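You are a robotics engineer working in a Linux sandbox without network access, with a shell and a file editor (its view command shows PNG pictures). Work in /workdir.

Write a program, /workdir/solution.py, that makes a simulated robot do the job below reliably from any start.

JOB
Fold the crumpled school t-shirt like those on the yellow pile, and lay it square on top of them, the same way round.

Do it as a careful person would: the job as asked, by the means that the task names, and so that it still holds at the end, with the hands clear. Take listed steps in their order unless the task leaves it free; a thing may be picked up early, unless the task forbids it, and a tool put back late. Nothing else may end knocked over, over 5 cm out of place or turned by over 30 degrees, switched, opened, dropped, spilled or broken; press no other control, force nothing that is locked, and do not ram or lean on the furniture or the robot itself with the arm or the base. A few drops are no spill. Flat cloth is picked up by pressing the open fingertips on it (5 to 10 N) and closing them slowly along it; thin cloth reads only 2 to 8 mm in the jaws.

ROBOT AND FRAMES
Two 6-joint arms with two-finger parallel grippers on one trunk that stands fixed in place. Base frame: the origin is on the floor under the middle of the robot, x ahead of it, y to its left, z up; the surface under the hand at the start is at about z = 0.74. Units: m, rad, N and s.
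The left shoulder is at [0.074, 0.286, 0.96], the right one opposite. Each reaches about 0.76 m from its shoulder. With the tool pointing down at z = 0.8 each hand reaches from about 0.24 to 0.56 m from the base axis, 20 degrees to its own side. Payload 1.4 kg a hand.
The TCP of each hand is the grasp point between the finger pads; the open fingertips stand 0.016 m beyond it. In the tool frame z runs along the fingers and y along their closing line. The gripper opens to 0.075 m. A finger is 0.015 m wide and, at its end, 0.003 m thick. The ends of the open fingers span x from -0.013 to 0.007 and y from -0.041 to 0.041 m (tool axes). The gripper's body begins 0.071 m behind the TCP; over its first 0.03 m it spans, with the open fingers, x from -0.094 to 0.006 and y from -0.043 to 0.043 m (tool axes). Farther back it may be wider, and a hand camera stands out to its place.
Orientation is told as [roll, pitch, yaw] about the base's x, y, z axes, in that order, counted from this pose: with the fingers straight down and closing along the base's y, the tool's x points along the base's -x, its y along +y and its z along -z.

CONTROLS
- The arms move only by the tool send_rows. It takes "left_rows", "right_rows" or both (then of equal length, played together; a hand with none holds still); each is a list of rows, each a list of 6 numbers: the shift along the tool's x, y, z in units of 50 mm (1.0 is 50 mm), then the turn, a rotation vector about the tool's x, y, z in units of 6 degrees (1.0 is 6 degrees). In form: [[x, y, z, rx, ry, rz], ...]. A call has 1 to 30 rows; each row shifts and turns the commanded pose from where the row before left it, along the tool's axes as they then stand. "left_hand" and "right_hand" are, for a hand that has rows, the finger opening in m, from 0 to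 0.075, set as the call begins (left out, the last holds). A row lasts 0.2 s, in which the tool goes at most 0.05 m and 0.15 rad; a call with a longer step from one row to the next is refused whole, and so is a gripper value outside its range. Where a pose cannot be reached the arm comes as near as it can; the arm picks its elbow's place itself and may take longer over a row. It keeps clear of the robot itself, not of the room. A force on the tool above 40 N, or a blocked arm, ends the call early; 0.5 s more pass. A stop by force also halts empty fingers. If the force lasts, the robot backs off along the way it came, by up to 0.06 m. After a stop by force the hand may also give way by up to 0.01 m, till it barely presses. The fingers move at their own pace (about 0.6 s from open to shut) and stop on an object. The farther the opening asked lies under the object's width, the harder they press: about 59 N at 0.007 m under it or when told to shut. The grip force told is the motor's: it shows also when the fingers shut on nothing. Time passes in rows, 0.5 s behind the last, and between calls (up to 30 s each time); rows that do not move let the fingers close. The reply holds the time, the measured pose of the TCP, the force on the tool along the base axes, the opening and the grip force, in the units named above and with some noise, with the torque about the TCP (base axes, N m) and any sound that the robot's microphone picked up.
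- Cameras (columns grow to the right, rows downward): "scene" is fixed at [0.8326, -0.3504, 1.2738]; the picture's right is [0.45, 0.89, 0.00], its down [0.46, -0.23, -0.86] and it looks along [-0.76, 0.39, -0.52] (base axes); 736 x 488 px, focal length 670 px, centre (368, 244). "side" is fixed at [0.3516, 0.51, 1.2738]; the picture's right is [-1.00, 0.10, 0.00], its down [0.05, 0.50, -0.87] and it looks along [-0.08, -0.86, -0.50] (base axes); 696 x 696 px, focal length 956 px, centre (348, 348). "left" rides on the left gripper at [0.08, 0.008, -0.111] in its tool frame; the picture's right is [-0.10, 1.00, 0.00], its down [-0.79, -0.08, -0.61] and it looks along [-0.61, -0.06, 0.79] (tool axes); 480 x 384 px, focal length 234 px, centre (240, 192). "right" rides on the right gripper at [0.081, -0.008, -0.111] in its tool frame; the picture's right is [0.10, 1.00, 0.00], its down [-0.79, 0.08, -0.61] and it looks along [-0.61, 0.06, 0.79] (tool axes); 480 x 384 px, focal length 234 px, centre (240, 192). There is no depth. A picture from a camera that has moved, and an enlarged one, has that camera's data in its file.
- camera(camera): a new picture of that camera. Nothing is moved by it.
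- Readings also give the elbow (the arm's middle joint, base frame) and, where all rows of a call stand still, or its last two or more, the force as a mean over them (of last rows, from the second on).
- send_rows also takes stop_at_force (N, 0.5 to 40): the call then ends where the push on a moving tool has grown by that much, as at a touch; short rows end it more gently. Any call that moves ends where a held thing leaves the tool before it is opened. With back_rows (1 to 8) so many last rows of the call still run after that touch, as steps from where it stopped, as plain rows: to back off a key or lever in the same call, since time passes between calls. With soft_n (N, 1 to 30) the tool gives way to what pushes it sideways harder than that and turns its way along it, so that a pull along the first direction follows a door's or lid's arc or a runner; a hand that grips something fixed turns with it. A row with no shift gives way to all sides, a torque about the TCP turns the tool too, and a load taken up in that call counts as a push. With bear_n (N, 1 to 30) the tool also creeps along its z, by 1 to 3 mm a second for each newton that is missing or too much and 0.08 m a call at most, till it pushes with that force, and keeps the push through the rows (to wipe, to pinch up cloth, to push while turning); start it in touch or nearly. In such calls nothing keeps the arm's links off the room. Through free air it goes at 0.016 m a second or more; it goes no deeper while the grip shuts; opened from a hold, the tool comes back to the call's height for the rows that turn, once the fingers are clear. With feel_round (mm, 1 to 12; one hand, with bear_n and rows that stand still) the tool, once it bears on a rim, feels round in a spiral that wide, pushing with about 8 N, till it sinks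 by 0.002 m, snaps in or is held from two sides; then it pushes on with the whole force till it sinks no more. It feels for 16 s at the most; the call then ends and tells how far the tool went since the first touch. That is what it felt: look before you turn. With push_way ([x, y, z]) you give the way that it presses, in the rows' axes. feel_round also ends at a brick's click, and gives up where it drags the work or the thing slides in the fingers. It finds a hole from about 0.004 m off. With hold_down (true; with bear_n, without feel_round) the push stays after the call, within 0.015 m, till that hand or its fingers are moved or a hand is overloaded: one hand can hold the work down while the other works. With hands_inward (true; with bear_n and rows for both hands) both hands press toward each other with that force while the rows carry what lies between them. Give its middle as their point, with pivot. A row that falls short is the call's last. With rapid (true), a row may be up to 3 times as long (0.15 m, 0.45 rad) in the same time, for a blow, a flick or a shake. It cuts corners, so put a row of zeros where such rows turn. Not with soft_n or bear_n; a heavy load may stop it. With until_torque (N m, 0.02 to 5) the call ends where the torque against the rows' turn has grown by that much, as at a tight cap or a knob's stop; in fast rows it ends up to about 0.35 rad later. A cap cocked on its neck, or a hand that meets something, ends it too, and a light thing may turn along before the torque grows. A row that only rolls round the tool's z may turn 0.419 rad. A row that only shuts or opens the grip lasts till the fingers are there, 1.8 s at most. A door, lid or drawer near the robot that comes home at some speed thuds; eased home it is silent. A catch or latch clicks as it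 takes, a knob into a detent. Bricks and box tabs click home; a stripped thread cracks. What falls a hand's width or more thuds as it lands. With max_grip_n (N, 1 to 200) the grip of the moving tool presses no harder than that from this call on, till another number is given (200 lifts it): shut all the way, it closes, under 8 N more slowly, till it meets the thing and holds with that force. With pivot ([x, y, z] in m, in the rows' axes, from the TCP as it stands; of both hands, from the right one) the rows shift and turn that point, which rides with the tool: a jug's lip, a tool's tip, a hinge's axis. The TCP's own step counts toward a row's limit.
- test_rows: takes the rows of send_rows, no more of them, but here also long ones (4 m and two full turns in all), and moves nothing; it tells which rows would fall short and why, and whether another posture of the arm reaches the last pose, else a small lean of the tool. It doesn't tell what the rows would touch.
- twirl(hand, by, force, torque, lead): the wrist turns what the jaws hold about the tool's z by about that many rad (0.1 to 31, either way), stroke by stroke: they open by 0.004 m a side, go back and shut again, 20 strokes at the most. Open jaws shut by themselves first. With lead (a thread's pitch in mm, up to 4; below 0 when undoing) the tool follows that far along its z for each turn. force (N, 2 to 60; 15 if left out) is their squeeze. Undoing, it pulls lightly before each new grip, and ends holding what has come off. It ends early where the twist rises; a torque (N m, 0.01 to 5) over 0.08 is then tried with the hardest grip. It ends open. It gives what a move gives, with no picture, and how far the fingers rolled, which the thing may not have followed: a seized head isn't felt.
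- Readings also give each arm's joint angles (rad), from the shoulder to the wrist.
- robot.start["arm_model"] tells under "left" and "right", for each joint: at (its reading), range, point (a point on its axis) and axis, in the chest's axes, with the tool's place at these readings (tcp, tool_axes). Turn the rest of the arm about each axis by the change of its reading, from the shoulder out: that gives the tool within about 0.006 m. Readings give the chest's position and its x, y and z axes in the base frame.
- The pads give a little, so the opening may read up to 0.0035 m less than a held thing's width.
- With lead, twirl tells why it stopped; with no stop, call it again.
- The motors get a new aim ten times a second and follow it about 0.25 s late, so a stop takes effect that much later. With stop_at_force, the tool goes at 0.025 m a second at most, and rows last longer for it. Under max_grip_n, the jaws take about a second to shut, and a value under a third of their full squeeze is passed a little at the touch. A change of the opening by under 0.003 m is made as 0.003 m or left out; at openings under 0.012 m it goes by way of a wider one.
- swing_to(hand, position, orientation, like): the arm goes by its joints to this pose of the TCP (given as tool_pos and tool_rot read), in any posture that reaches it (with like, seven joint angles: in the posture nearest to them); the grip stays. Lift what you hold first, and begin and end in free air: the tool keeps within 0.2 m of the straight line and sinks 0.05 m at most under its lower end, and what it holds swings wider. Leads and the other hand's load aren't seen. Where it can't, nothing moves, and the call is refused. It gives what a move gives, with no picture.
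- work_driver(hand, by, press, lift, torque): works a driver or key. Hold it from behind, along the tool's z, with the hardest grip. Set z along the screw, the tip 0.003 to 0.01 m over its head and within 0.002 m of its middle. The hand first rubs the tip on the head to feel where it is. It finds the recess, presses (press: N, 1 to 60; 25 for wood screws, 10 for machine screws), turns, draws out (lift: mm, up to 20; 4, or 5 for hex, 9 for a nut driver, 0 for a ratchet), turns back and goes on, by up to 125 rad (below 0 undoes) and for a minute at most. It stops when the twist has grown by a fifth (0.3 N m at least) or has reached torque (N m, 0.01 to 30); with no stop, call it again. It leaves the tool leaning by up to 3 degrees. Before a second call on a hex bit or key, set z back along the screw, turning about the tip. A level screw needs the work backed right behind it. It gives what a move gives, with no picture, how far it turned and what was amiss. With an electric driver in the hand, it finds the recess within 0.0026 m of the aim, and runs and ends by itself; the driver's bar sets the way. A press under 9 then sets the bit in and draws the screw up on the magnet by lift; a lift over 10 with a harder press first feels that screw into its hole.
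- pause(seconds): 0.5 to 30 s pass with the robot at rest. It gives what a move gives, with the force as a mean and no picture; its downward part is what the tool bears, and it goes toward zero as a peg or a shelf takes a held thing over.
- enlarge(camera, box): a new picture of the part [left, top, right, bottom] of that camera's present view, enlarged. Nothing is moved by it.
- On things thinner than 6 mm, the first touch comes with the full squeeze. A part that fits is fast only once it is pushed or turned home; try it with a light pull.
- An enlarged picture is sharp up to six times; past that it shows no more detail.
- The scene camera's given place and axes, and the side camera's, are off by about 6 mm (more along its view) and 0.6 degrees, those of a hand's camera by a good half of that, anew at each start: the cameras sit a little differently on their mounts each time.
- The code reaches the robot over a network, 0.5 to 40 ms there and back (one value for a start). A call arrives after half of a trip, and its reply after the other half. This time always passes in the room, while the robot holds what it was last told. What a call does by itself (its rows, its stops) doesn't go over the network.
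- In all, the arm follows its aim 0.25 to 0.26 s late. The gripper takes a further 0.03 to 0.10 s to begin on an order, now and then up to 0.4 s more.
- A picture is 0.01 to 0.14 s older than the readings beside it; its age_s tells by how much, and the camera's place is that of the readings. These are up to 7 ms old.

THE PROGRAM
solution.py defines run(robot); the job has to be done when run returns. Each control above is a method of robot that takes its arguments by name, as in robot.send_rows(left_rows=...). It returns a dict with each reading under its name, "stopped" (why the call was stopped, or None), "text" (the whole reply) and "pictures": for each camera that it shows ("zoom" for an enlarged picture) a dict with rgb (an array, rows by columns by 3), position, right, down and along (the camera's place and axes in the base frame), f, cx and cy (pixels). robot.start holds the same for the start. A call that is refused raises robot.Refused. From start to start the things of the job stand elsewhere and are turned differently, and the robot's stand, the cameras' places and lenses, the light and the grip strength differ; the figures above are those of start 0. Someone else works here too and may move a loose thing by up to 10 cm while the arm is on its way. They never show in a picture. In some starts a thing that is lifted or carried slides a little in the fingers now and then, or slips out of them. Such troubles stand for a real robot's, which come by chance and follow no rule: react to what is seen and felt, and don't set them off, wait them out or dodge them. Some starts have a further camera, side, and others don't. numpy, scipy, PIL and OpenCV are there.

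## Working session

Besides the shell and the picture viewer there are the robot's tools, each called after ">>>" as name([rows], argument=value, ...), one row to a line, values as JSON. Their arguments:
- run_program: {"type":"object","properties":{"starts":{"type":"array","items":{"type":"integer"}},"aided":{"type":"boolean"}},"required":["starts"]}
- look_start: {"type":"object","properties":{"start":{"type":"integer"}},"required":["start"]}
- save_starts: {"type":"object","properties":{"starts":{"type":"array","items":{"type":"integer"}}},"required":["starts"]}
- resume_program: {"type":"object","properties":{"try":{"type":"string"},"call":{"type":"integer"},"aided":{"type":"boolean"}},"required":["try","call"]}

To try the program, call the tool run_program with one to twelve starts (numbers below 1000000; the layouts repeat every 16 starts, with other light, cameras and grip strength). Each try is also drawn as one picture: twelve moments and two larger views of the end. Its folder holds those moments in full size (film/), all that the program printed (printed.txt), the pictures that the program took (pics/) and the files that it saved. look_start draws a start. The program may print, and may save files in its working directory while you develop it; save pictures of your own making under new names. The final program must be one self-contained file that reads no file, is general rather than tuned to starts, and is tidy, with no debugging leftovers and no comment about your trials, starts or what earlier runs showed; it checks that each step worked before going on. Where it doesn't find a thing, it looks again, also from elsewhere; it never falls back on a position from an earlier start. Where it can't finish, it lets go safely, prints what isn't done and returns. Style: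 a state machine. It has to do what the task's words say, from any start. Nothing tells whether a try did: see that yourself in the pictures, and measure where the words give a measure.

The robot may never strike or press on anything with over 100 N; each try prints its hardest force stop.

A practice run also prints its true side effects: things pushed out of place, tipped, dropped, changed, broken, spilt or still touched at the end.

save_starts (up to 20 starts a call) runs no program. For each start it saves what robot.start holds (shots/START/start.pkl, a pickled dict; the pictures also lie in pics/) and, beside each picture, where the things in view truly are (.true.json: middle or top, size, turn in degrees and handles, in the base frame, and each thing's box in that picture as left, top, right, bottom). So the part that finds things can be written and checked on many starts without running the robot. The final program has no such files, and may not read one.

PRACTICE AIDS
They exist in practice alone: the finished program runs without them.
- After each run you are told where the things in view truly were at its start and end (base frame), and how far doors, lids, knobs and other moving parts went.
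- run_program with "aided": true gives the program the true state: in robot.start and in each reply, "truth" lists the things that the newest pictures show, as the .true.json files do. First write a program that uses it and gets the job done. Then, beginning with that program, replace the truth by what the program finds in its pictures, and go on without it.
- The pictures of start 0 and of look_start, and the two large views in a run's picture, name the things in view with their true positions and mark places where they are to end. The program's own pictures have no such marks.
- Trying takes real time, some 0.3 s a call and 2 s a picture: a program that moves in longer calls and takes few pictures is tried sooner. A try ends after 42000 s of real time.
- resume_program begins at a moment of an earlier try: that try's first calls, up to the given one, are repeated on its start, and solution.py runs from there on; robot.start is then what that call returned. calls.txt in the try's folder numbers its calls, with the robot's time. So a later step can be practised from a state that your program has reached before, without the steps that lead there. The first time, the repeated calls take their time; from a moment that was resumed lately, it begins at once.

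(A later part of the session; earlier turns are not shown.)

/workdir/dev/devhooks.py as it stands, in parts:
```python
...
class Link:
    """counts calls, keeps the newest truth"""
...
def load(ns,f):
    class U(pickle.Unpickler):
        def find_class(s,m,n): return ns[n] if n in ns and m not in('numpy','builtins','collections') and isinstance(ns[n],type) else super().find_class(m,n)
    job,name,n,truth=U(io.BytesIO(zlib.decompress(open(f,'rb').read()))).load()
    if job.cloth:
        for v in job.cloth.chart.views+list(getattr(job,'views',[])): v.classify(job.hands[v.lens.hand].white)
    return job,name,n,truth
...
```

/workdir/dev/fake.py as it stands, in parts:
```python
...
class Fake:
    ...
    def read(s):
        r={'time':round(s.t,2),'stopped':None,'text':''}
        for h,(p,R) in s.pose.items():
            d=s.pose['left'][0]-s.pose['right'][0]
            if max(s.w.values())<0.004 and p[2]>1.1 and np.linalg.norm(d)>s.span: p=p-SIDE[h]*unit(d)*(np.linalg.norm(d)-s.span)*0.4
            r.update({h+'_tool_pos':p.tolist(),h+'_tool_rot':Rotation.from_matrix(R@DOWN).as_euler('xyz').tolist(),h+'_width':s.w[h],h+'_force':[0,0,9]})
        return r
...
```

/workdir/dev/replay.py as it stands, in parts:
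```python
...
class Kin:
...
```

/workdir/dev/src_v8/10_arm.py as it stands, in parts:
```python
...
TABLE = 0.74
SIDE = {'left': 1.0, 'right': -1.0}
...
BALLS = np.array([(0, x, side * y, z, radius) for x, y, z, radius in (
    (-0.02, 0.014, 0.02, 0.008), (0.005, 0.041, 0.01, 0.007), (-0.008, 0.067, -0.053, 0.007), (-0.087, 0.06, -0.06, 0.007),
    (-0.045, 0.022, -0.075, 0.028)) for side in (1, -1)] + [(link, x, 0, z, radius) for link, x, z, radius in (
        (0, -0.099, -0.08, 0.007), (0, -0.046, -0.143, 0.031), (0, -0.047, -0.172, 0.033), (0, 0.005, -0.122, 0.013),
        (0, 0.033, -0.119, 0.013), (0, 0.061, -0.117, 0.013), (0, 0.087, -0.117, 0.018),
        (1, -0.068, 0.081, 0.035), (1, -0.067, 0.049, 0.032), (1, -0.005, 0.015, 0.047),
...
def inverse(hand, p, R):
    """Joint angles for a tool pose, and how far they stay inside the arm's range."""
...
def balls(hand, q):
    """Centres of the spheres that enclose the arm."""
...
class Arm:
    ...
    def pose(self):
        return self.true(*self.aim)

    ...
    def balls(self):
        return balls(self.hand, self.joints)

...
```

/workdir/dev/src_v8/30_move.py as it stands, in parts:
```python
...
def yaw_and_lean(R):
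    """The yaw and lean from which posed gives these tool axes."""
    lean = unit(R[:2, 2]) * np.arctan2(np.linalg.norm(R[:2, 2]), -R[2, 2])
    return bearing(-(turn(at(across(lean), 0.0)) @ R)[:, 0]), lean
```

View /workdir/runs/029_start37/film.png

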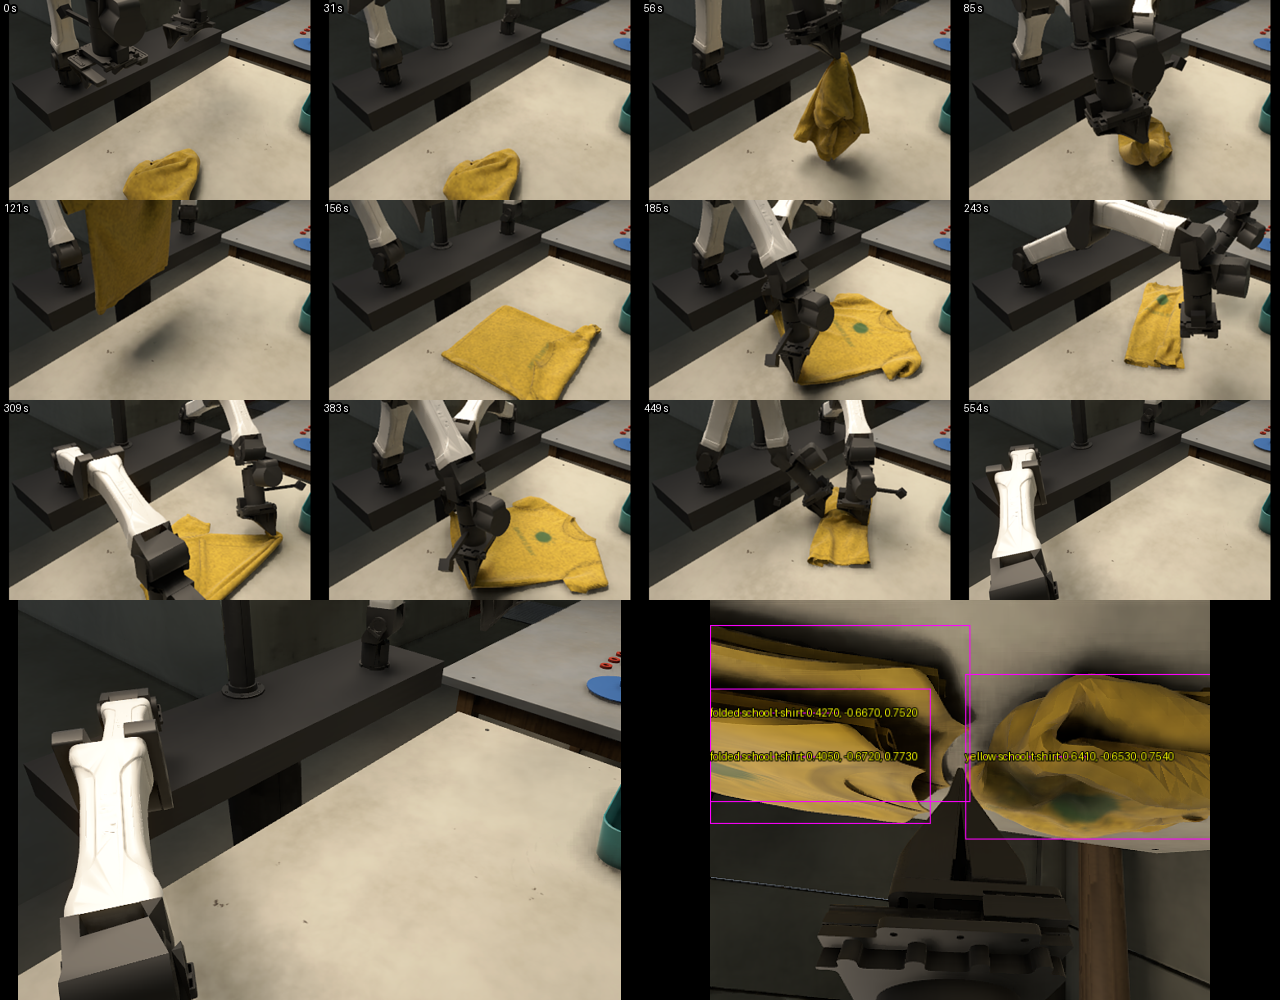

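```bash
cd /workdir/runs/029_start37; ls | grep -vE '^(state|m0)' | head; ls pics | head -5; ls film; sed -n '80,84p;184,185p;296,298p' calls.txt | cut -c1-400; cat pics/$(ls pics | grep scene.json | head -1) 2>/dev/null | head -30; cd /workdir; cat dev/replay.py
```

```text
calls.txt
film
film.png
log.txt
pics
printed.txt
solution.py
000_left.json
000_left.png
000_right.json
000_right.png
000_scene.json
00_0s.png
01_31s.png
02_56s.png
03_85s.png
04_121s.png
05_156s.png
06_185s.png
07_243s.png
08_309s.png
09_383s.png
10_449s.png
11_554s.png
80 129.5 s send_rows
81 130.2 s send_rows
82 131.5 s send_rows
83 132.2 s send_rows
84 133.7 s send_rows
184 317.6 s send_rows
185 318.6 s send_rows
296 506.8 s send_rows
297 508.1 s send_rows
298 509.0 s send_rows
{"position": [0.7757, -0.6311, 1.3093], "right": [0.7226, 0.6912, 0.0], "down": [0.4028, -0.4211, -0.8126], "along": [-0.5617, 0.5872, -0.5828], "f": 641.0, "cx": 368.0, "cy": 244.0, "age_s": 0.037}"""replay.py state.z ... : runs one state kinematically, printing bad rows"""
import sys,os; A=[os.path.abspath(a) for a in sys.argv[1:]]; sys.path.insert(0,'/workdir/dev'); os.makedirs('/tmp/rp',exist_ok=True); os.chdir('/tmp/rp')
ns={'__name__':'solution'}; exec(compile(open('/workdir/solution.py').read(),'solution.py','exec'),ns); globals().update({k:v for k,v in ns.items() if k!='__name__'})
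import devhooks,time,traceback
class Stop(Exception): pass
class Kin:
    class Refused(Exception): pass
    def __init__(s,job): s.job=job; s.pose={h:job.hands[h].aim for h in SIDE}; s.w={h:job.hands[h].width for h in SIDE}; s.start={}; s.t=0
    def send_rows(s,**k):
        track={h:[inverse(h,*s.pose[h])] for h in SIDE}
        for h in SIDE:
            if h+'_hand' in k: s.w[h]=max(k[h+'_hand'],0.003)
            if h+'_rows' in k: track[h]=[]
            for row in np.array(k.get(h+'_rows',[])):
                p,R=s.pose[h]; s.pose[h]=p+R@row[:3]*.05,R@turn(row[3:]*np.radians(6)); track[h].append(inverse(h,*s.pose[h]))
        q={h:np.array([t[0] for t in track[h]]) for h in SIDE}
        print('  n',max(map(len,q.values())),'gap',gap_between(*(balls(h,q[h]) for h in SIDE)).min().round(3),*[f"{h[0]} in {min(t[1] for t in track[h]):.2f} own {own_gap(h,q[h],s.job.hands[h].relief).min():.3f} {s.pose[h][0].round(2)}" for h in SIDE if h+'_rows' in k])
        r={'time':0,'stopped':None,'text':''}
        for h,(p,R) in s.pose.items(): r.update({h+'_tool_pos':p.tolist(),h+'_tool_rot':Rotation.from_matrix(R@DOWN).as_euler('xyz').tolist(),h+'_width':s.w[h],h+'_force':[0,0,9]})
        return r
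    def camera(s,**k): raise Stop
Job.keep=lambda *a,**k:None; devhooks.log=lambda *a: print('   ',*a) if not str(a[0]).startswith('   ') else None
for f in A:
    job,name,n,truth=devhooks.load(ns,f); print(f.split('runs/')[-1]); t=time.time()
    for h in SIDE:
        if not hasattr(job.hands[h],'relief'): job.hands[h].relief=np.full(ROOM.shape,TABLE)
    job.hands.robot=devhooks.Link(Kin(job)); state=getattr(job,name)
    try:
        for k in range(int(os.environ.get('N',2))): state=state(); print('  ->',state.__name__)
    except Stop: pass
    except Setback as e: print('  SETBACK',e)
    print('  cpu',round(time.time()-t,1))
```

```bash
cd /workdir; cat > dev/rp2.py <<'E'
"""rp2.py state.z : replays one state kinematically with the try's own code, printing joints and lowest balls"""
import sys,os; f=os.path.abspath(sys.argv[1]); sys.argv=sys.argv[:1]
exec(open('/workdir/dev/replay.py').read().split('for f in A:')[0])
old=Kin.send_rows
def sr(s,**k):
    r=old(s,**k)
    for h in SIDE:
        if h+'_rows' in k:
            q=inverse(h,*s.pose[h])[0]; b=balls(h,q); low=b[:,2]-BALLS[:,4]-TABLE; i=np.argsort(low)[:7]
            print('     ',h,'q',q.round(2),'yaw,lean',np.r_[yaw_and_lean(s.pose[h][1])].round(2),'low',list(zip(i.tolist(),low[i].round(3).tolist())),'cam',b[16].round(3),'wrist',b[19].round(3))
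    return r
Kin.send_rows=sr
job,name,n,truth=devhooks.load(ns,f); job.hands.robot=devhooks.Link(Kin(job)); state=getattr(job,name)
print('errors',{h:np.degrees(job.hands[h].errors[:7]).round(1) for h in SIDE})
try: state=state()
except Stop: pass
E
for f in runs/029_start37/state_0079_lay_down.z runs/029_start37/state_0183_take_corners.z runs/029_start37/state_0295_stack.z; do python dev/rp2.py $f 2>&1 | head -8| cut -c1-330; done
```

```text
errors {'left': array([ 0.2, -0.2, -0. , -0.9,  0.2,  1.9,  0.2]), 'right': array([-0.3,  0.6, -0.1,  6.4, -1.6,  1. ,  0.7])}
    [0 0s 0] spread 0.43 [ 0.45  -0.175] [0.985 0.174]
  n 21 gap 0.26 l in 0.08 own 0.005 [0.6  0.07 0.78] r in 0.10 own 0.078 [ 0.68 -0.35  0.81]
      left q [-0.32  1.28  0.62  0.91 -0.02 -1.22] yaw,lean [ 0.9   0.31 -0.12] low [(2, 0.013), (0, 0.013), (1, 0.022), (3, 0.039), (4, 0.066), (6, 0.082), (8, 0.083)] cam [0.516 0.018 0.885] wrist [0.567 0.132 1.001]
      right q [-0.    1.25  0.65  0.86 -0.05 -1.81] yaw,lean [ 1.8   0.39 -0.05] low [(0, 0.032), (2, 0.036), (1, 0.042), (3, 0.065), (6, 0.082), (4, 0.083), (8, 0.094)] cam [ 0.654 -0.431  0.926] wrist [ 0.592 -0.302  1.011]
  n 1 gap 0.27 l in 0.09 own 0.005 [0.6  0.07 0.78] r in 0.11 own 0.078 [ 0.68 -0.35  0.81]
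      left q [-0.32  1.28  0.62  0.91 -0.02 -1.22] yaw,lean [ 0.9   0.31 -0.12] low [(2, 0.013), (0, 0.013), (1, 0.022), (3, 0.039), (4, 0.066), (6, 0.082), (8, 0.083)] cam [0.516 0.018 0.885] wrist [0.567 0.132 1.001]
      right q [-0.    1.25  0.65  0.86 -0.05 -1.81] yaw,lean [ 1.8   0.39 -0.05] low [(0, 0.032), (2, 0.036), (1, 0.042), (3, 0.065), (6, 0.082), (4, 0.083), (8, 0.094)] cam [ 0.654 -0.431  0.926] wrist [ 0.592 -0.302  1.011]
errors {'left': array([ 0.2, -0.1, -0. , -1. ,  0.3,  1.9,  0.3]), 'right': array([-0.3,  0.2,  0. ,  6.6, -1.5,  0.9,  0.5])}
  n 9 gap 0.032 l in 0.16 own 0.115 [ 0.37 -0.07  0.83] r in 0.14 own 0.121 [ 0.61 -0.44  0.84]
      left q [-0.86  1.09  0.78  1.2   0.01 -0.15] yaw,lean [-0.71  0.05 -0.04] low [(1, 0.059), (0, 0.059), (3, 0.068), (2, 0.068), (5, 0.131), (4, 0.132), (9, 0.135)] cam [ 0.296 -0.005  0.936] wrist [ 0.392 -0.089  1.053]
      right q [-0.13  1.13  0.71  1.13 -0.19 -1.88] yaw,lean [ 1.74  0.14 -0.22] low [(0, 0.067), (1, 0.07), (2, 0.08), (3, 0.089), (6, 0.125), (8, 0.132), (4, 0.136)] cam [ 0.607 -0.501  0.974] wrist [ 0.575 -0.365  1.05 ]
  n 3 gap 0.131 l in 0.23 own 0.049 [ 0.37 -0.07  0.76] r in 0.18 own 0.055 [ 0.61 -0.44  0.77]
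      left q [-0.86  1.15  0.92  1.    0.01 -0.15] yaw,lean [-0.71  0.05 -0.04] low [(1, -0.007), (0, -0.007), (3, 0.002), (2, 0.002), (5, 0.065), (4, 0.066), (9, 0.069)] cam [ 0.296 -0.005  0.87 ] wrist [ 0.392 -0.089  0.987]
      right q [-0.13  1.2   0.84  0.93 -0.19 -1.88] yaw,lean [ 1.74  0.14 -0.22] low [(0, 0.001), (1, 0.004), (2, 0.014), (3, 0.023), (6, 0.059), (8, 0.066), (4, 0.07)] cam [ 0.607 -0.501  0.908] wrist [ 0.575 -0.365  0.984]
  n 2 gap 0.141 l in 0.29 own 0.049 [ 0.37 -0.07  0.76] r in 0.18 own 0.055 [ 0.61 -0.44  0.77]
errors {'left': array([-0. , -0.2, -0.1, -1. ,  0.1,  1.7,  0.2]), 'right': array([-0.3,  0.5,  0. ,  6.4, -1.6,  0.9,  0.8])}
    [0 0s 0] stack right 0.61 [-1.544  0.016 -0.611] [ 0.552 -0.664] [ 0.305 -0.667]
  n 5 gap 0.478 l in 0.18 own 0.060 [0.29 0.36 1.  ] r in 0.09 own 0.092 [ 0.55 -0.66  0.84]
      left q [ 0.25 -0.    1.75  1.35 -0.    0.  ] yaw,lean [0.25 0.04 0.01] low [(30, 0.136), (29, 0.212), (0, 0.23), (1, 0.23), (2, 0.24), (3, 0.24), (28, 0.284)] cam [0.202 0.336 1.111] wrist [0.329 0.369 1.225]
      right q [-0.55  1.19  0.62  0.84 -0.53  0.88] yaw,lean [-1.57  0.09 -0.7 ] low [(3, 0.079), (2, 0.086), (1, 0.089), (0, 0.091), (16, 0.115), (5, 0.133), (15, 0.137)] cam [ 0.538 -0.522  0.873] wrist [ 0.51  -0.578  1.049]
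  n 3 gap 0.478 r in 0.13 own 0.026 [ 0.55 -0.66  0.77]
      right q [-0.55  1.25  0.76  0.64 -0.53  0.88] yaw,lean [-1.57  0.09 -0.7 ] low [(3, 0.013), (2, 0.02), (1, 0.023), (0, 0.025), (16, 0.049), (5, 0.067), (15, 0.071)] cam [ 0.539 -0.523  0.807] wrist [ 0.511 -0.578  0.983]
  n 2 gap 0.478 r in 0.17 own 0.026 [ 0.55 -0.66  0.77]
```

View /workdir/runs/029_start37/film/11_554s.png

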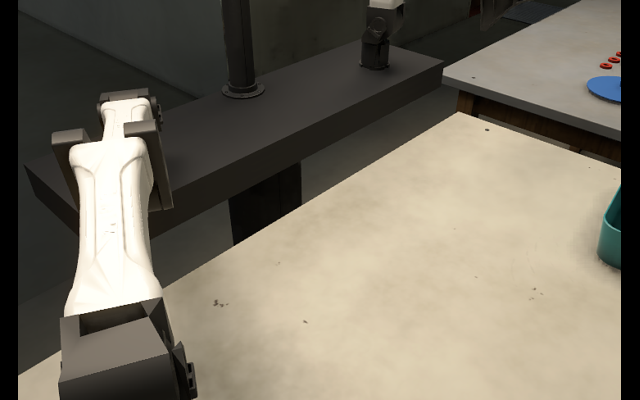

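```bash
cd /workdir; python - <<'E'
import re,glob,numpy as np
for s in (37,42,35,39):
    print('==',s)
    st=''
    for l in open(f'runs/029_start{s}/log.txt'):
        if 'STATE' in l: st=l.split()[-1]
        m=re.search(r'r n(\d+) tip\[(.*?)\] lag\[(.*?)\] F\[(.*?)\]',l)
        if m:
            tip=np.array(m[2].split(),float); lag=np.array(m[3].split(),float); r=np.hypot(tip[0]-.06,tip[1]+.3)
            if r>0.55 and tip[2]<0.9 and (s==37 or abs(lag).max()>17): print(l.split()[0],st,'r %.3f'%r,tip,lag,m[4])
E
```

```text
== 37
65 lay_down r 0.581 [ 0.619 -0.457  0.77 ] [-1. -0. -1.] -5.1, 4.7, 0.2
66 lay_down r 0.583 [ 0.62  -0.462  0.771] [ 0. -5.  1.] -7.1, 2.7, 1.6
67 lay_down r 0.583 [ 0.621 -0.46   0.848] [ 1. -3. -2.] 0.4, -0.1, -0.4
80 lay_down r 0.647 [ 0.704 -0.357  0.814] [17. -5. 46.] -9.1, 4.5, 34.9
81 lay_down r 0.660 [ 0.717 -0.358  0.83 ] [21. -3. 46.] -7.4, 1.1, 6.9
82 recover r 0.651 [ 0.708 -0.357  0.82 ] [ -7.   0. -11.] -9.2, 0.2, 0.5
83 recover r 0.638 [ 0.695 -0.358  0.801] [-15.   1. -54.] -25.9, -0.8, -6.2
84 recover r 0.632 [ 0.689 -0.357  0.793] [-5.  1. -9.] 8.6, -0.6, -1.4
85 recover r 0.634 [ 0.691 -0.357  0.846] [-4.  1. -5.] -8.8, 0.9, -0.4
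178 lay_down r 0.595 [ 0.63  -0.47   0.782] [ 9. -5. 13.] -6.8, 3.6, 7.5
179 lay_down r 0.588 [ 0.623 -0.471  0.773] [-0. -3. -2.] -5.7, 1.6, -0.7
180 lay_down r 0.591 [ 0.625 -0.472  0.847] [ 1. -5. -3.] 8.7, -2.7, -0.7
184 take_corners r 0.576 [ 0.619 -0.44   0.814] [7. 2. 5.] -3.4, -0.1, -1.2
185 recover r 0.572 [ 0.615 -0.44   0.816] [-3.  1.  2.] -5.1, 0.7, -0.8
186 recover r 0.571 [ 0.614 -0.439  0.852] [-5.  1.  2.] 7.1, -1.4, 1.2
202 take_corners r 0.568 [ 0.61  -0.441  0.811] [-0. -3.  2.] -5.0, 1.4, -1.4
203 take_corners r 0.559 [ 0.601 -0.441  0.746] [-8. -2.  1.] -5.5, 0.8, 0.6
204 take_corners r 0.564 [ 0.606 -0.442  0.742] [-4. -3. -2.] -2.7, 1.0, 3.1
205 take_corners r 0.566 [ 0.608 -0.443  0.741] [-2. -4. -3.] -1.4, 0.8, 6.5
206 take_corners r 0.572 [ 0.614 -0.444  0.741] [ 4. -5.  7.] -4.4, 1.0, 4.2
211 lay_down r 0.585 [ 0.622 -0.463  0.774] [ 1. -5.  4.] -7.3, 2.3, 1.4
212 lay_down r 0.580 [ 0.617 -0.463  0.768] [-4. -3. -4.] -2.9, 0.6, -0.9
213 lay_down r 0.583 [ 0.62  -0.461  0.85 ] [-0. -0. -0.] 9.3, -1.7, 2.2
279 stage r 0.703 [ 0.645 -0.689  0.762] [ 2.  3. 22.] -6.3, 4.7, 2.1
280 stage r 0.698 [ 0.639 -0.689  0.861] [-3.  2. 11.] 7.8, -5.8, 0.1
285 stage r 0.676 [ 0.651 -0.628  0.814] [-3. -2.  4.] -9.3, 4.5, 0.9
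286 stage r 0.684 [ 0.659 -0.631  0.755] [ 5. -4. 11.] -8.5, 4.0, 7.1
287 stage r 0.687 [ 0.661 -0.633  0.755] [ 6. -6. 11.] -4.8, 2.4, 6.4
288 stage r 0.695 [ 0.65  -0.668  0.757] [ 9. -1.  9.] -5.9, 5.0, 3.7
289 stage r 0.686 [ 0.639 -0.668  0.851] [-1. -2.  1.] 0.5, -0.7, 2.8
296 stack r 0.624 [ 0.562 -0.671  0.832] [ 9. -6. 24.] -4.1, 6.6, 14.8
297 stack r 0.596 [ 0.537 -0.657  0.764] [-14.   7.  18.] 0.6, 10.3, 30.9
298 stack r 0.597 [ 0.539 -0.657  0.774] [-12.   8.  28.] 0.3, 5.8, 25.6
299 stack r 0.597 [ 0.533 -0.664  0.776] [-19.   2.   7.] -5.6, 6.1, 23.5
300 stack r 0.614 [ 0.554 -0.664  0.78 ] [-4.  1.  0.] -6.8, 4.0, 9.6
301 stack r 0.629 [ 0.564 -0.676  0.791] [  4. -11.  47.] -9.0, 4.7, 0.9
302 recover r 0.631 [ 0.568 -0.675  0.79 ] [ 4.  1. -1.] -1.8, 1.5, 2.5
303 recover r 0.628 [ 0.564 -0.674  0.847] [-0.  2. -3.] 2.3, -1.1, 0.6
325 stack r 0.607 [ 0.549 -0.66   0.802] [-3.  1. -8.] 3.6, -1.7, 0.1
326 stack r 0.615 [ 0.555 -0.665  0.764] [ 3. -4. 20.] -0.4, 5.3, 21.5
327 stack r 0.614 [ 0.555 -0.663  0.765] [ 2. -2. 21.] 2.7, 2.4, 16.2
328 stack r 0.609 [ 0.548 -0.664  0.765] [-4. -2.  5.] 1.3, 1.8, 15.1
329 stack r 0.626 [ 0.568 -0.666  0.782] [ 9. -4.  3.] -7.2, 4.0, 5.0
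330 stack r 0.614 [ 0.557 -0.66   0.762] [-2.  1. 18.] -0.5, 8.1, 29.3
331 stack r 0.611 [ 0.555 -0.658  0.763] [-4.  4. 19.] 2.6, 3.0, 21.1
332 stack r 0.601 [ 0.543 -0.657  0.763] [-15.   4.   8.] -0.3, 2.4, 21.8
== 42
== 35
== 39
```

```bash
cd /workdir; python - <<'E'
import re,glob,numpy as np
for f in sorted(glob.glob('runs/02[6-9]_start*/log.txt')):
    st=''; out=[]
    for l in open(f):
        if 'STATE' in l: st=l.split()[-1]
        for m in re.finditer(r'([lr]) n(\d+) tip\[(.*?)\] lag\[(.*?)\] F\[(.*?)\]',l):
            F=np.array(m[5].split(','),float)
            if np.linalg.norm(F)>22: out.append((l.split()[0],st,m[1],m[3],m[4],m[5]))
    if out and '029_start37' not in f: print(f,len(out),*out[:4],sep='\n   ')
E
```

```text
runs/026_start1/log.txt
   4
   ('71', 'take_corners', 'l', '0.65  0.017 0.773', ' 6.  3. 28.', '-9.3, 3.8, 36.8')
   ('72', 'take_corners', 'l', '0.652 0.02  0.78 ', ' 8.  6. 35.', '-1.3, -1.3, 30.4')
   ('73', 'take_corners', 'l', '0.653 0.02  0.78 ', '8. 7. 6.', '-2.3, -2.4, 31.0')
   ('247', 'take_hem', 'l', ' 0.534 -0.059  0.778', ' 23. -19.  33.', '-5.2, 2.4, 26.1')
runs/026_start11/log.txt
   1
   ('80', 'spread', 'r', '0.272 0.031 1.249', '4. 5. 7.', '7.5, 23.9, 2.8')
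runs/026_start15/log.txt
   2
   ('150', 'square_up', 'r', ' 0.302 -0.43   0.786', '-1.  1.  6.', '0.8, -0.1, 23.2')
   ('161', 'square_up', 'r', ' 0.305 -0.427  0.786', '0. 1. 6.', '0.3, 0.3, 22.1')
runs/026_start2/log.txt
   1
   ('192', 'square_up', 'r', ' 0.294 -0.421  0.787', '-0.  1.  5.', '1.5, 0.1, 25.9')
runs/026_start8/log.txt
   1
   ('120', 'stage', 'r', ' 0.35  -0.014  0.755', ' 4.  7. 10.', '-3.5, -4.1, 23.1')
runs/028_start17/log.txt
   1
   ('161', 'stage', 'r', ' 0.356 -0.252  0.753', '-2. -2.  8.', '2.5, 0.6, 22.4')
runs/028_start21/log.txt
   1
   ('206', 'lay_down', 'r', ' 0.725 -0.416  0.816', '27. -6. 38.', '-4.1, 5.7, 25.8')
```

```bash
cd /workdir; for r in 029_start32 029_start34 029_start35 029_start39 029_start40 029_start42 029_start47 028_start16 028_start22 028_start23 028_start24 028_start17; do echo "== $r"; awk '/STATE stack/,/STATE square_up/' runs/$r/log.txt | grep -vE "STATE|rapid|truth" | sed -E 's/dt[0-9.]+ real[0-9]+//; s/\[\x27.*//' | head -9 | cut -c1-150; grep "on pile" runs/$r/log.txt | head -1 | cut -c1-150; done
```

```text
== 029_start32
[166 301s 7448] stack right 0.1 [-1.539  0.     0.   ] [ 0.511 -0.445] [ 0.253 -0.466]
   168 306.4s  r n3 tip[ 0.512 -0.446  0.746] lag[ 1. -1.  2.] F[2.7, -0.9, 1.7] w0.04 [] 
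   169 307.3s  r n2 tip[ 0.512 -0.445  0.743] lag[ 1. -0. -1.] F[-4.0, 1.9, 6.2] w0.0398 
   170 309.0s  r n1 tip[ 0.517 -0.444  0.743] lag[5. 0. 7.] F[-2.3, 0.2, 3.9] w0.003 
   171 310.6s  r n5 tip[ 0.453 -0.449  0.843] lag[1. 1. 2.] F[3.9, -2.1, -0.7] w0.003 [] 
   172 312.8s  r n8 tip[ 0.253 -0.468  0.795] lag[ 0. -2.  1.] F[0.4, -0.5, 1.7] w0.0028 [] 
   173 313.7s  r n1 tip[ 0.252 -0.468  0.795] lag[-0. -1.  0.] F[-0.7, 1.3, 0.3] w0.0299 
   174 315.1s  r n4 tip[ 0.253 -0.467  0.886] lag[-0. -0.  1.] F[0.3, 0.9, -2.0] w0.0299 [] 
[180 324s 7717] on pile [ 0.332 -0.471  0.802] pile [ 0.351 -0.463] 0.0 shift [-0.002  0.009] 0.087 0.019
== 029_start34
[171 317s 6883] stack right 0.11 [-1.595  0.     0.   ] [ 0.447 -0.409] [ 0.205 -0.416]
   173 321.5s  r n3 tip[ 0.449 -0.409  0.745] lag[ 2. -0.  1.] F[-4.1, 2.2, 2.2] w0.04 [] 
   174 322.4s  r n2 tip[ 0.449 -0.409  0.743] lag[ 3. -0. -1.] F[2.8, -2.1, 4.6] w0.0397 
   175 324.1s  r n1 tip[ 0.454 -0.408  0.743] lag[7. 1. 6.] F[-2.5, 0.8, 4.4] w0.0034 
   176 325.8s  r n5 tip[ 0.389 -0.413  0.845] lag[ 3. -2.  5.] F[4.6, -2.8, -1.1] w0.0034 [] 
   177 329.6s  r n16 tip[ 0.208 -0.418  0.793] lag[ 4. -2. -0.] F[0.3, -1.2, 2.5] w0.0034 [] [('right hand out of reach, approached as far as the arm 
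   178 330.5s  r n1 tip[ 0.207 -0.417  0.792] lag[-1.  1. -0.] F[-0.3, 0.4, 1.7] w0.0304 
   179 332.3s  r n6 tip[ 0.207 -0.417  0.885] lag[-2.  1. -0.] F[3.0, -1.8, 1.7] w0.0304 [] 
[185 342s 7257] on pile [ 0.272 -0.417  0.799] pile [ 0.308 -0.418] 0.0 shift [ 0.012 -0.008] -0.158 0.032
== 029_start35
[255 483s 8905] stack right 0.2 [-1.446  0.044 -0.346] [ 0.441 -0.718] [ 0.199 -0.717]
   257 488.0s  r n3 tip[ 0.449 -0.722  0.751] lag[ 7. -4.  7.] F[-0.5, 1.5, 4.1] w0.0402 [] 
   258 489.0s  r n2 tip[ 0.449 -0.722  0.748] lag[ 7. -4.  4.] F[-2.1, 3.1, 3.7] w0.0402 
   259 490.9s  r n1 tip[ 0.451 -0.723  0.747] lag[ 9. -5.  5.] F[-2.2, 4.3, 3.7] w0.0038 
   260 492.7s  r n6 tip[ 0.381 -0.717  0.838] lag[-0.  0. -1.] F[4.8, -6.4, -0.7] w0.0038 [] 
   261 495.1s  r n8 tip[ 0.202 -0.718  0.794] lag[ 3. -1.  2.] F[0.4, -4.0, 0.6] w0.0038 [] 
   262 496.1s  r n1 tip[ 0.205 -0.718  0.795] lag[ 4. -0.  2.] F[0.1, -2.8, 1.6] w0.0297 
   263 497.7s  r n5 tip[ 0.2   -0.717  0.883] lag[-0. -0. -1.] F[0.5, -3.8, 0.5] w0.0297 [] 
[269 505s 9210] on pile [ 0.274 -0.705  0.796] pile [ 0.299 -0.715] 0.0 shift [ 0.001 -0.013] -0.105 0.025
== 029_start39
[128 244s 5709] stack right 0.12 [-1.519  0.     0.   ] [ 0.544 -0.413] [ 0.304 -0.416]
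   130 249.3s  r n3 tip[ 0.549 -0.414  0.747] lag[ 5. -2.  3.] F[-0.4, 0.1, 3.0] w0.04 [] 
   131 250.3s  r n2 tip[ 0.55  -0.414  0.743] lag[ 5. -1. -1.] F[-1.2, 0.5, 3.8] w0.04 
   132 251.4s  r n1 tip[ 0.553 -0.414  0.743] lag[ 8. -1.  6.] F[-1.4, -0.6, 5.0] w0.004 
   133 253.1s  r n5 tip[ 0.487 -0.415  0.842] lag[ 2. -1.  0.] F[6.3, -2.4, -1.3] w0.004 [] 
   134 255.2s  r n7 tip[ 0.305 -0.417  0.796] lag[ 1. -1.  1.] F[2.1, -2.2, -0.8] w0.004 [] 
   135 256.1s  r n1 tip[ 0.305 -0.416  0.795] lag[1. 1. 0.] F[1.3, -1.2, -1.7] w0.0299 
   136 257.1s  r n2 tip[ 0.305 -0.416  0.888] lag[1. 0. 1.] F[-2.3, 0.7, -1.6] w0.0299 [] 
[142 265s 6098] on pile [ 0.373 -0.427  0.802] pile [ 0.404 -0.411] 0.0 shift [0.009 0.007] 0.07 0.019
== 029_start40
[136 247s 6146] stack right 0.19 [-1.478  0.     0.   ] [ 0.556 -0.308] [ 0.303 -0.322]
   138 252.8s  r n3 tip[ 0.557 -0.308  0.746] lag[1. 0. 2.] F[4.7, -0.8, 0.6] w0.0399 [] 
   139 253.7s  r n2 tip[ 0.557 -0.308  0.743] lag[ 1.  0. -1.] F[-3.9, -0.5, 4.2] w0.0399 
   140 255.7s  r n1 tip[ 0.561 -0.306  0.743] lag[4. 2. 6.] F[-2.2, 1.1, 4.1] w0.0027 
   141 257.3s  r n5 tip[ 0.497 -0.31   0.844] lag[1. 2. 2.] F[3.9, -0.6, -0.8] w0.0027 [] 
   142 259.5s  r n8 tip[ 0.305 -0.324  0.795] lag[ 2. -2.  1.] F[0.5, 0.0, 0.2] w0.0027 [] 
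   143 260.4s  r n1 tip[ 0.301 -0.323  0.795] lag[-2. -0. -0.] F[1.6, -1.2, -0.8] w0.0296 
   144 261.4s  r n2 tip[ 0.301 -0.322  0.885] lag[-2.  0. -2.] F[0.4, -0.1, -1.2] w0.0296 [] 
[150 270s 6478] on pile [ 0.387 -0.332  0.796] pile [ 0.404 -0.318] 0.0 shift [-0.002  0.013] 0.21 0.036
== 029_start42
[185 355s 7865] stack right 1.21 [-1.286  0.221 -0.754] [ 0.546 -0.714] [ 0.309 -0.718]
   187 360.0s  r n3 tip[ 0.558 -0.719  0.76 ] lag[11. -5. 15.] F[1.3, 0.2, 6.6] w0.0398 [] 
   188 360.9s  r n2 tip[ 0.557 -0.72   0.758] lag[11. -5. 13.] F[-3.0, 2.9, 7.1] w0.0398 
   189 362.8s  r n1 tip[ 0.557 -0.72   0.754] lag[11. -5.  2.] F[3.3, -1.2, 4.0] w0.0042 
   190 364.8s  r n7 tip[ 0.487 -0.714  0.832] lag[  1.   1. -10.] F[5.6, -4.8, -1.1] w0.0042 [] 
   191 366.8s  r n7 tip[ 0.312 -0.721  0.799] lag[ 3. -3.  3.] F[2.0, -3.0, 1.6] w0.0042 [] 
   192 367.7s  r n1 tip[ 0.311 -0.72   0.798] lag[ 1. -1.  1.] F[-0.1, 2.5, 0.3] w0.0301 
   193 368.8s  r n3 tip[ 0.309 -0.72   0.886] lag[-2. -1. -2.] F[1.7, -1.5, -1.6] w0.0301 [] 
[199 376s 8132] on pile [ 0.369 -0.696  0.801] pile [ 0.402 -0.713] 0.0 shift [ 0.005 -0.018] -0.245 0.045
== 029_start47
[141 256s 5712] stack right 0.08 [-1.475  0.     0.   ] [ 0.44  -0.417] [ 0.205 -0.418]
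   143 261.0s  r n3 tip[ 0.447 -0.417  0.747] lag[6. 1. 3.] F[-1.3, 0.8, 2.8] w0.0398 [] 
   144 261.9s  r n2 tip[ 0.447 -0.417  0.743] lag[ 6.  0. -1.] F[3.5, -1.7, 3.8] w0.0398 
   145 263.7s  r n1 tip[ 0.447 -0.415  0.743] lag[6. 2. 6.] F[-0.1, -1.1, 4.2] w0.0037 
   146 265.2s  r n5 tip[ 0.38  -0.417  0.842] lag[-0.  1.  2.] F[2.9, -2.5, -0.8] w0.0037 [] 
   147 269.1s  r n16 tip[ 0.208 -0.419  0.796] lag[ 4. -0.  3.] F[0.2, 1.1, 0.6] w0.0035 [] [('right hand out of reach, approached as far as the arm c
   148 274.6s  r n1 tip[ 0.206 -0.417  0.796] lag[-1.  2. -0.] F[0.3, -0.3, -0.7] w0.0306 
   149 276.4s  r n6 tip[ 0.206 -0.419  0.886] lag[-2.  0.  0.] F[2.0, -0.5, 0.4] w0.0306 [] 
[155 286s 6384] on pile [ 0.263 -0.41   0.797] pile [ 0.299 -0.415] 0.0 shift [ 0.01  -0.011] -0.228 0.04
== 028_start16
[198 363s 7827] stack right 0.12 [-1.632  0.     0.   ] [ 0.502 -0.456] [ 0.251 -0.464]
   200 368.5s  r n3 tip[ 0.502 -0.459  0.745] lag[ 1. -3. -0.] F[-3.5, 1.4, 2.5] w0.0395 [] 
   201 369.4s  r n2 tip[ 0.503 -0.458  0.743] lag[ 1. -2. -2.] F[2.1, -1.7, 7.3] w0.0394 
   202 371.2s  r n1 tip[ 0.508 -0.457  0.743] lag[ 5. -2.  6.] F[-0.6, 1.1, 4.9] w0.003 
   203 372.8s  r n5 tip[ 0.445 -0.461  0.839] lag[ 3. -3. -1.] F[-3.2, 1.9, -0.7] w0.003 [] 
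   204 375.0s  r n8 tip[ 0.251 -0.465  0.793] lag[-1. -1.  1.] F[0.8, 0.1, 1.4] w0.003 [] 
   205 376.0s  r n1 tip[ 0.251 -0.465  0.793] lag[-0. -1.  1.] F[-0.3, -0.1, 0.2] w0.0301 
   206 377.3s  r n4 tip[ 0.248 -0.462  0.885] lag[-3.  2.  0.] F[0.2, 0.0, -2.7] w0.0301 [] 
[212 383s 8158] on pile [ 0.326 -0.479  0.797] pile [ 0.35  -0.464] 0.0 shift [-0.002  0.017] 0.123 0.031
== 028_start22
[155 292s 7089] stack right 0.14 [-1.597 -0.005 -0.174] [ 0.543 -0.516] [ 0.305 -0.516]
   157 297.2s  r n3 tip[ 0.549 -0.516  0.749] lag[5. 0. 5.] F[0.5, -0.6, 2.8] w0.0398 [] 
   158 298.1s  r n2 tip[ 0.55  -0.516  0.745] lag[ 6. -0.  0.] F[-4.0, 1.7, 3.0] w0.0398 
   159 299.0s  r n1 tip[ 0.549 -0.516  0.744] lag[ 6. -0.  5.] F[3.9, -2.7, 4.0] w0.0035 
   160 300.8s  r n6 tip[ 0.482 -0.513  0.844] lag[-2.  2.  2.] F[5.7, -4.0, -0.6] w0.0035 [] 
   161 302.7s  r n7 tip[ 0.307 -0.518  0.795] lag[ 3. -2. -1.] F[1.0, 0.4, 1.4] w0.0035 [] 
   162 303.7s  r n1 tip[ 0.307 -0.518  0.795] lag[ 2. -1. -0.] F[0.1, 1.2, 0.8] w0.0295 
   163 305.0s  r n4 tip[ 0.306 -0.519  0.886] lag[-0. -2. -2.] F[-0.1, -0.7, -2.1] w0.0295 [] 
[169 313s 7486] on pile [ 0.377 -0.518  0.801] pile [ 0.399 -0.516] 0.0 shift [-0.001 -0.004] -0.018 0.006
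== 028_start23
[140 258s 5264] stack right 0.12 [-1.545  0.     0.   ] [ 0.555 -0.403] [ 0.298 -0.422]
   142 263.7s  r n3 tip[ 0.555 -0.403  0.748] lag[0. 0. 3.] F[-2.9, 2.0, 2.0] w0.0396 [] 
   143 264.7s  r n2 tip[ 0.555 -0.403  0.744] lag[ 0.  0. -1.] F[-3.9, 2.1, 2.8] w0.0396 
   144 265.8s  r n1 tip[ 0.558 -0.401  0.743] lag[3. 2. 5.] F[3.4, -0.5, 1.2] w0.003 
   145 267.5s  r n5 tip[ 0.496 -0.405  0.844] lag[1. 2. 4.] F[5.6, -1.4, -0.2] w0.003 [] 
   146 269.7s  r n8 tip[ 0.298 -0.425  0.793] lag[-0. -4. -0.] F[2.9, -1.4, -0.5] w0.003 [] 
   147 270.6s  r n1 tip[ 0.298 -0.425  0.793] lag[-0. -2. -0.] F[0.3, 0.3, 0.0] w0.03 
   148 271.8s  r n3 tip[ 0.296 -0.426  0.885] lag[-2. -3. -0.] F[0.5, -0.2, -1.5] w0.03 [] 
[154 279s 5538] on pile [ 0.377 -0.422  0.8  ] pile [ 0.398 -0.416] 0.0 shift [-0.002  0.007] 0.018 0.009
== 028_start24
[123 217s 4448] stack right 0.21 [-1.545  0.     0.   ] [ 0.553 -0.306] [ 0.302 -0.321]
   125 222.6s  r n3 tip[ 0.553 -0.305  0.748] lag[0. 0. 3.] F[1.1, 0.1, 2.0] w0.0403 [] 
   126 223.5s  r n2 tip[ 0.554 -0.306  0.744] lag[ 0.  0. -1.] F[-3.8, -0.5, 5.7] w0.0403 
   127 225.5s  r n1 tip[ 0.558 -0.303  0.745] lag[5. 3. 7.] F[-0.7, -0.2, 5.7] w0.0034 
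   128 227.2s  r n5 tip[ 0.494 -0.309  0.843] lag[1. 1. 2.] F[5.7, -0.4, -0.4] w0.0034 [] 
   129 229.4s  r n8 tip[ 0.305 -0.319  0.796] lag[3. 2. 2.] F[-2.0, -1.2, -0.1] w0.0034 [] 
   130 230.4s  r n1 tip[ 0.303 -0.319  0.795] lag[-1.  1.  1.] F[-1.1, 0.6, 1.3] w0.0302 
   131 231.4s  r n2 tip[ 0.302 -0.318  0.884] lag[-2.  2. -1.] F[-0.5, 0.3, -1.7] w0.0302 [] 
[137 240s 4898] on pile [ 0.383 -0.308  0.798] pile [ 0.4   -0.315] 0.0 shift [-0.004 -0.002] 0.123 0.018
== 028_start17
[168 331s 7897] stack right 0.75 [-1.422  0.103 -0.69 ] [ 0.514 -0.714] [ 0.255 -0.718]
   170 335.5s  r n3 tip[ 0.517 -0.716  0.748] lag[ 3. -2.  3.] F[-6.2, 3.9, 4.1] w0.0401 [] 
   171 336.4s  r n2 tip[ 0.518 -0.719  0.747] lag[ 5. -5.  2.] F[-3.3, 2.1, 4.3] w0.0398 
   172 337.6s  r n1 tip[ 0.52  -0.721  0.747] lag[ 6. -7.  6.] F[-1.1, 0.7, 4.8] w0.0022 
   173 339.8s  r n8 tip[ 0.456 -0.717  0.839] lag[ 2. -2. -1.] F[6.0, -5.3, 0.1] w0.0022 [] 
   174 342.0s  r n8 tip[ 0.256 -0.718  0.795] lag[1. 0. 1.] F[1.2, -3.0, 0.1] w0.0022 [] 
   175 342.9s  r n1 tip[ 0.256 -0.717  0.794] lag[ 0.  1. -0.] F[0.3, -2.5, 0.2] w0.0302 
   176 344.1s  r n3 tip[ 0.255 -0.717  0.885] lag[-1.  1. -0.] F[-0.4, 1.6, -2.3] w0.0302 [] 
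[182 352s 8209] on pile [ 0.333 -0.696  0.808] pile [ 0.374 -0.711] 0.0 shift [ 0.019 -0.01 ] -0.018 0.023
```

```bash
cd /workdir; python dev/seq.py 029 4 460 0.19 '32,34,35,39,40,42,47,28:stacked^'; cat dev/src/25_scene.py | sed -n '60,221p'
```

```text
        return other

    def angle_to(self, other):
        return wrap(bearing(other.way) - bearing(self.way))


def box(along, sideways):
    """The corners of a rectangle between two limits each way."""
    return np.array([(along[i], sideways[j]) for i, j in ((0, 0), (0, 1), (1, 1), (1, 0))], float)


def beaded(corners, step=0.01):
    """Evenly spaced points along a chain of corners."""
    corners = np.asarray(corners, float)
    lengths = np.r_[0, np.cumsum(np.linalg.norm(np.diff(corners, axis=0), axis=1))]
    return np.stack([np.interp(np.arange(0, lengths[-1], step), lengths, column) for column in corners.T], -1)


def spread_over(grid, mask, count=90):
    """About so many table points, evenly spread over a mask."""
    step = max(1, int(np.sqrt(mask.sum() / count)))
    return at(grid.xy[::step, ::step][mask[::step, ::step]], TABLE)


def points_in(polygon, margin=0.03):
    return spread_over(ROOM, grown(ROOM.fill(polygon), margin / ROOM.cell))


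def find_sites(room, footprint, effort, angles):
    """For each angle, the frame in which a footprint lies on the free table at the least effort; (cost, frame), best first.

    The effort is told by a function; it is given one that turns the hands' local points into places in many frames.
    """
    origins = ROOM.xy[::5, ::5][(room[::5, ::5] > 0) & (ROOM.xy[::5, ::5, 0] < 0.75)]
    footprint, sites = beaded(np.r_[footprint, footprint[:1]], 0.05), []
    footprint = np.r_[footprint, (footprint[::3] + footprint.mean(0)) / 2]
    for angle in angles:
        frame = Frame((0, 0), heading(angle))
        margins = ROOM.sample(room, origins[:, None] + frame.place(footprint), 0)
        costs = (8 * np.maximum(0.008 - margins, 0) + 0.03 * np.maximum(0.04 - margins, 0)).sum(1)
        costs += effort(lambda plan: {hand: at(origins, 0.0)[:, None] + route for hand, route in frame.routes(plan).items()})
        sites.append((costs.min(), Frame(origins[costs.argmin()], frame.way)))
    return sorted(sites, key=cheapest)


def cheapest(option):
    return option[0]


def uncrossed(plan):
    """The angles of a frame in which the left hand ends its route to the left of the right one."""
    return np.radians(np.arange(10, 171, 10)) - bearing(plan['left'][-1] - plan['right'][-1])


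def abreast(profile, span):
    """Routes for both hands side by side, from a list of (way travelled, height); the left hand is at half the span."""
    return {hand: np.insert(np.array(profile, float), 1, side * span / 2, 1) for hand, side in SIDE.items()}


def find_badge(views, near, within=0.08):
    """Where the lines of sight to the badge meet near a point, or None if no view shows it whole."""
    grid, weight = around(near, within + 0.03), 0.04
    normal, pull, count = weight * np.outer(UP, UP), weight * near[2] * UP, 0
    for view in views:
        labels = ndimage.label(grown(grown(view.flat(view.badge, grid, near[2]) > 0.5, -3), 3))[0]
        spots = [labels == label for label in np.unique(labels)[1:]]
        spots = [(np.linalg.norm(grid.xy[spot].mean(0) - near[:2]), spot) for spot in spots if spot.sum() * grid.cell ** 2 > 0.0005]
        miss, spot = min(spots, key=cheapest, default=(np.inf, None))
        if miss < within and view.quality(grid, near[2])[grown(spot, 2)].min() > 0.15:
            way = unit(at(grid.xy[spot].mean(0), near[2]) - view.lens.position)
            sideways = np.eye(3) - np.outer(way, way)
            normal, pull, count = normal + sideways, pull + sideways @ view.lens.position, count + 1
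    return np.linalg.solve(normal, pull) if count else None


class Packet(Frame):
    """Folded cloth seen from above: the rectangle round its middle, with the way along its length to the collar."""

    def __init__(self, grid, mask, badge, top):
        cells, outline = grid.xy[mask], grid.outline(mask)
        chords = (np.roll(outline, 30, 0) - outline) @ (1, 1j)
        ways = heading(np.angle((chords ** 4 / (np.abs(chords) ** 3 + 1e-12)).sum()) / 4 + np.array([0, np.pi / 2]))
        low, high = np.percentile(cells @ ways.T, [2, 98], axis=0)
        super().__init__((low + high) / 2 @ ways, ways[np.argmax(high - low)])
        self.width, self.length = np.sort(high - low) / 0.96
        self.top = top
        self.fullness = len(cells) * grid.cell ** 2 / (self.length * self.width)
        self.overhang = (np.abs(self.local(outline)) - (self.length / 2, self.width / 2)).max()
        self.badge = None
        if badge is not None:
            self.way *= 1 if (self.local(badge)[0] < 0) == (self.length < 0.32) else -1
            self.badge = self.local(badge)

    def corners(self, margin=0.0):
        return self.place(box(*np.outer([self.length / 2 + margin, self.width / 2 + margin], [-1, 1])))

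    def block(self, bottom=TABLE, margin=0.0):
        return np.r_[at(self.corners(margin), bottom), at(self.corners(margin), self.top + margin)]


def find_stack(views, near):
    """The stack with a badge on top near a point, measured without its sides; None if there is no such thing."""
    badge = find_badge(views, near, 0.14)
    if badge is None:
        return None
    grid = around(badge, 0.26)
    chart = Map(views, grid, badge[2] - 0.004)
    chart.cloth &= Map(views, grid, TABLE + 0.008).cloth
    for blob in chart.blobs():
        if grid.sample(blob, badge[None])[0] > 0.5:
            return Packet(grid, blob, badge, badge[2])
    return None


def cloth_patches(views, table):
    chart = Map(views, ROOM, TABLE + 0.02)
    chart.cloth &= table
    return chart.blobs(0.015)


def find_pile(views, table):
    """The fullest rectangle with a badge on top among the patches of cloth."""
    stacks = [find_stack(views, at(ROOM.xy[blob].mean(0), TABLE + 0.04)) for blob in cloth_patches(views, table)]
    return max((stack for stack in stacks if stack and stack.fullness > 0.9), key=lambda stack: stack.fullness, default=None)


def locate_on_pile(views, pile, packet, badge):
    """The pile and the packet on it, moved so that they cover the cloth in the views with the badge at its place."""
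    packet = copy.copy(packet)
    packet.origin, packet.way, packet.top = badge[:2], pile.way, pile.top + 0.01
    zones = [view.clear & view.cover([pile.block(TABLE, 0.12)]) for view in views]
    area = sum((view.clear & view.cover([pile.block()])).sum() for view in views)

    def both(change):
        return pile.moved(change[:2], 7 * change[2]), packet.moved(change[3:5], 7 * change[5]).moved(-packet.badge)

    def misfit(change):
        below, above = both(change)
        wrong = sum(((view.cover([below.block(), above.block(pile.top)]) != view.cloth) & zone).sum()
                    for view, zone in zip(views, zones))
        return wrong / area + 1.2 * np.abs(change[:3]).sum() + change[3:] ** 2 @ (500, 500, 5)

    change = np.zeros(6)
    for step in np.repeat([0.02, 0.01, 0.005, 0.0025], 4):
        change = min(change + step * np.r_[np.zeros((1, 6)), np.eye(6), -np.eye(6)], key=misfit)
    return both(change)


def beyond(shift, angle):
    """A shift and a turn, each made longer by the slack that soft cloth takes up before it follows."""
    return shift + unit(shift) * min(np.linalg.norm(shift), 0.008), angle + np.clip(angle, -0.08, 0.08)


def way_round(pile, packet, berth):
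    """Frames that take the packet round the pile to a berth in its frame, and turn it the same way."""
    shares, start, askew = np.linspace(0, 1, 13), pile.local(packet.origin), pile.angle_to(packet)
    shift, angle = beyond(berth - start, -askew)
    line, angles = start + shares[:, None] * shift, askew + angle * np.minimum(1.4 * shares, 1)
    keep_out = np.where(berth, np.abs(berth), (pile.length + 0.07, pile.width + 0.07))
    keep_out = keep_out + np.minimum(0.07 * np.abs(angles), 0.035)[:, None] * (berth != 0)
    line[1:] /= np.minimum((np.abs(line) / keep_out).max(1), 1)[1:, None]
    return [pile.moved(*step) for step in zip(line, angles)]
```

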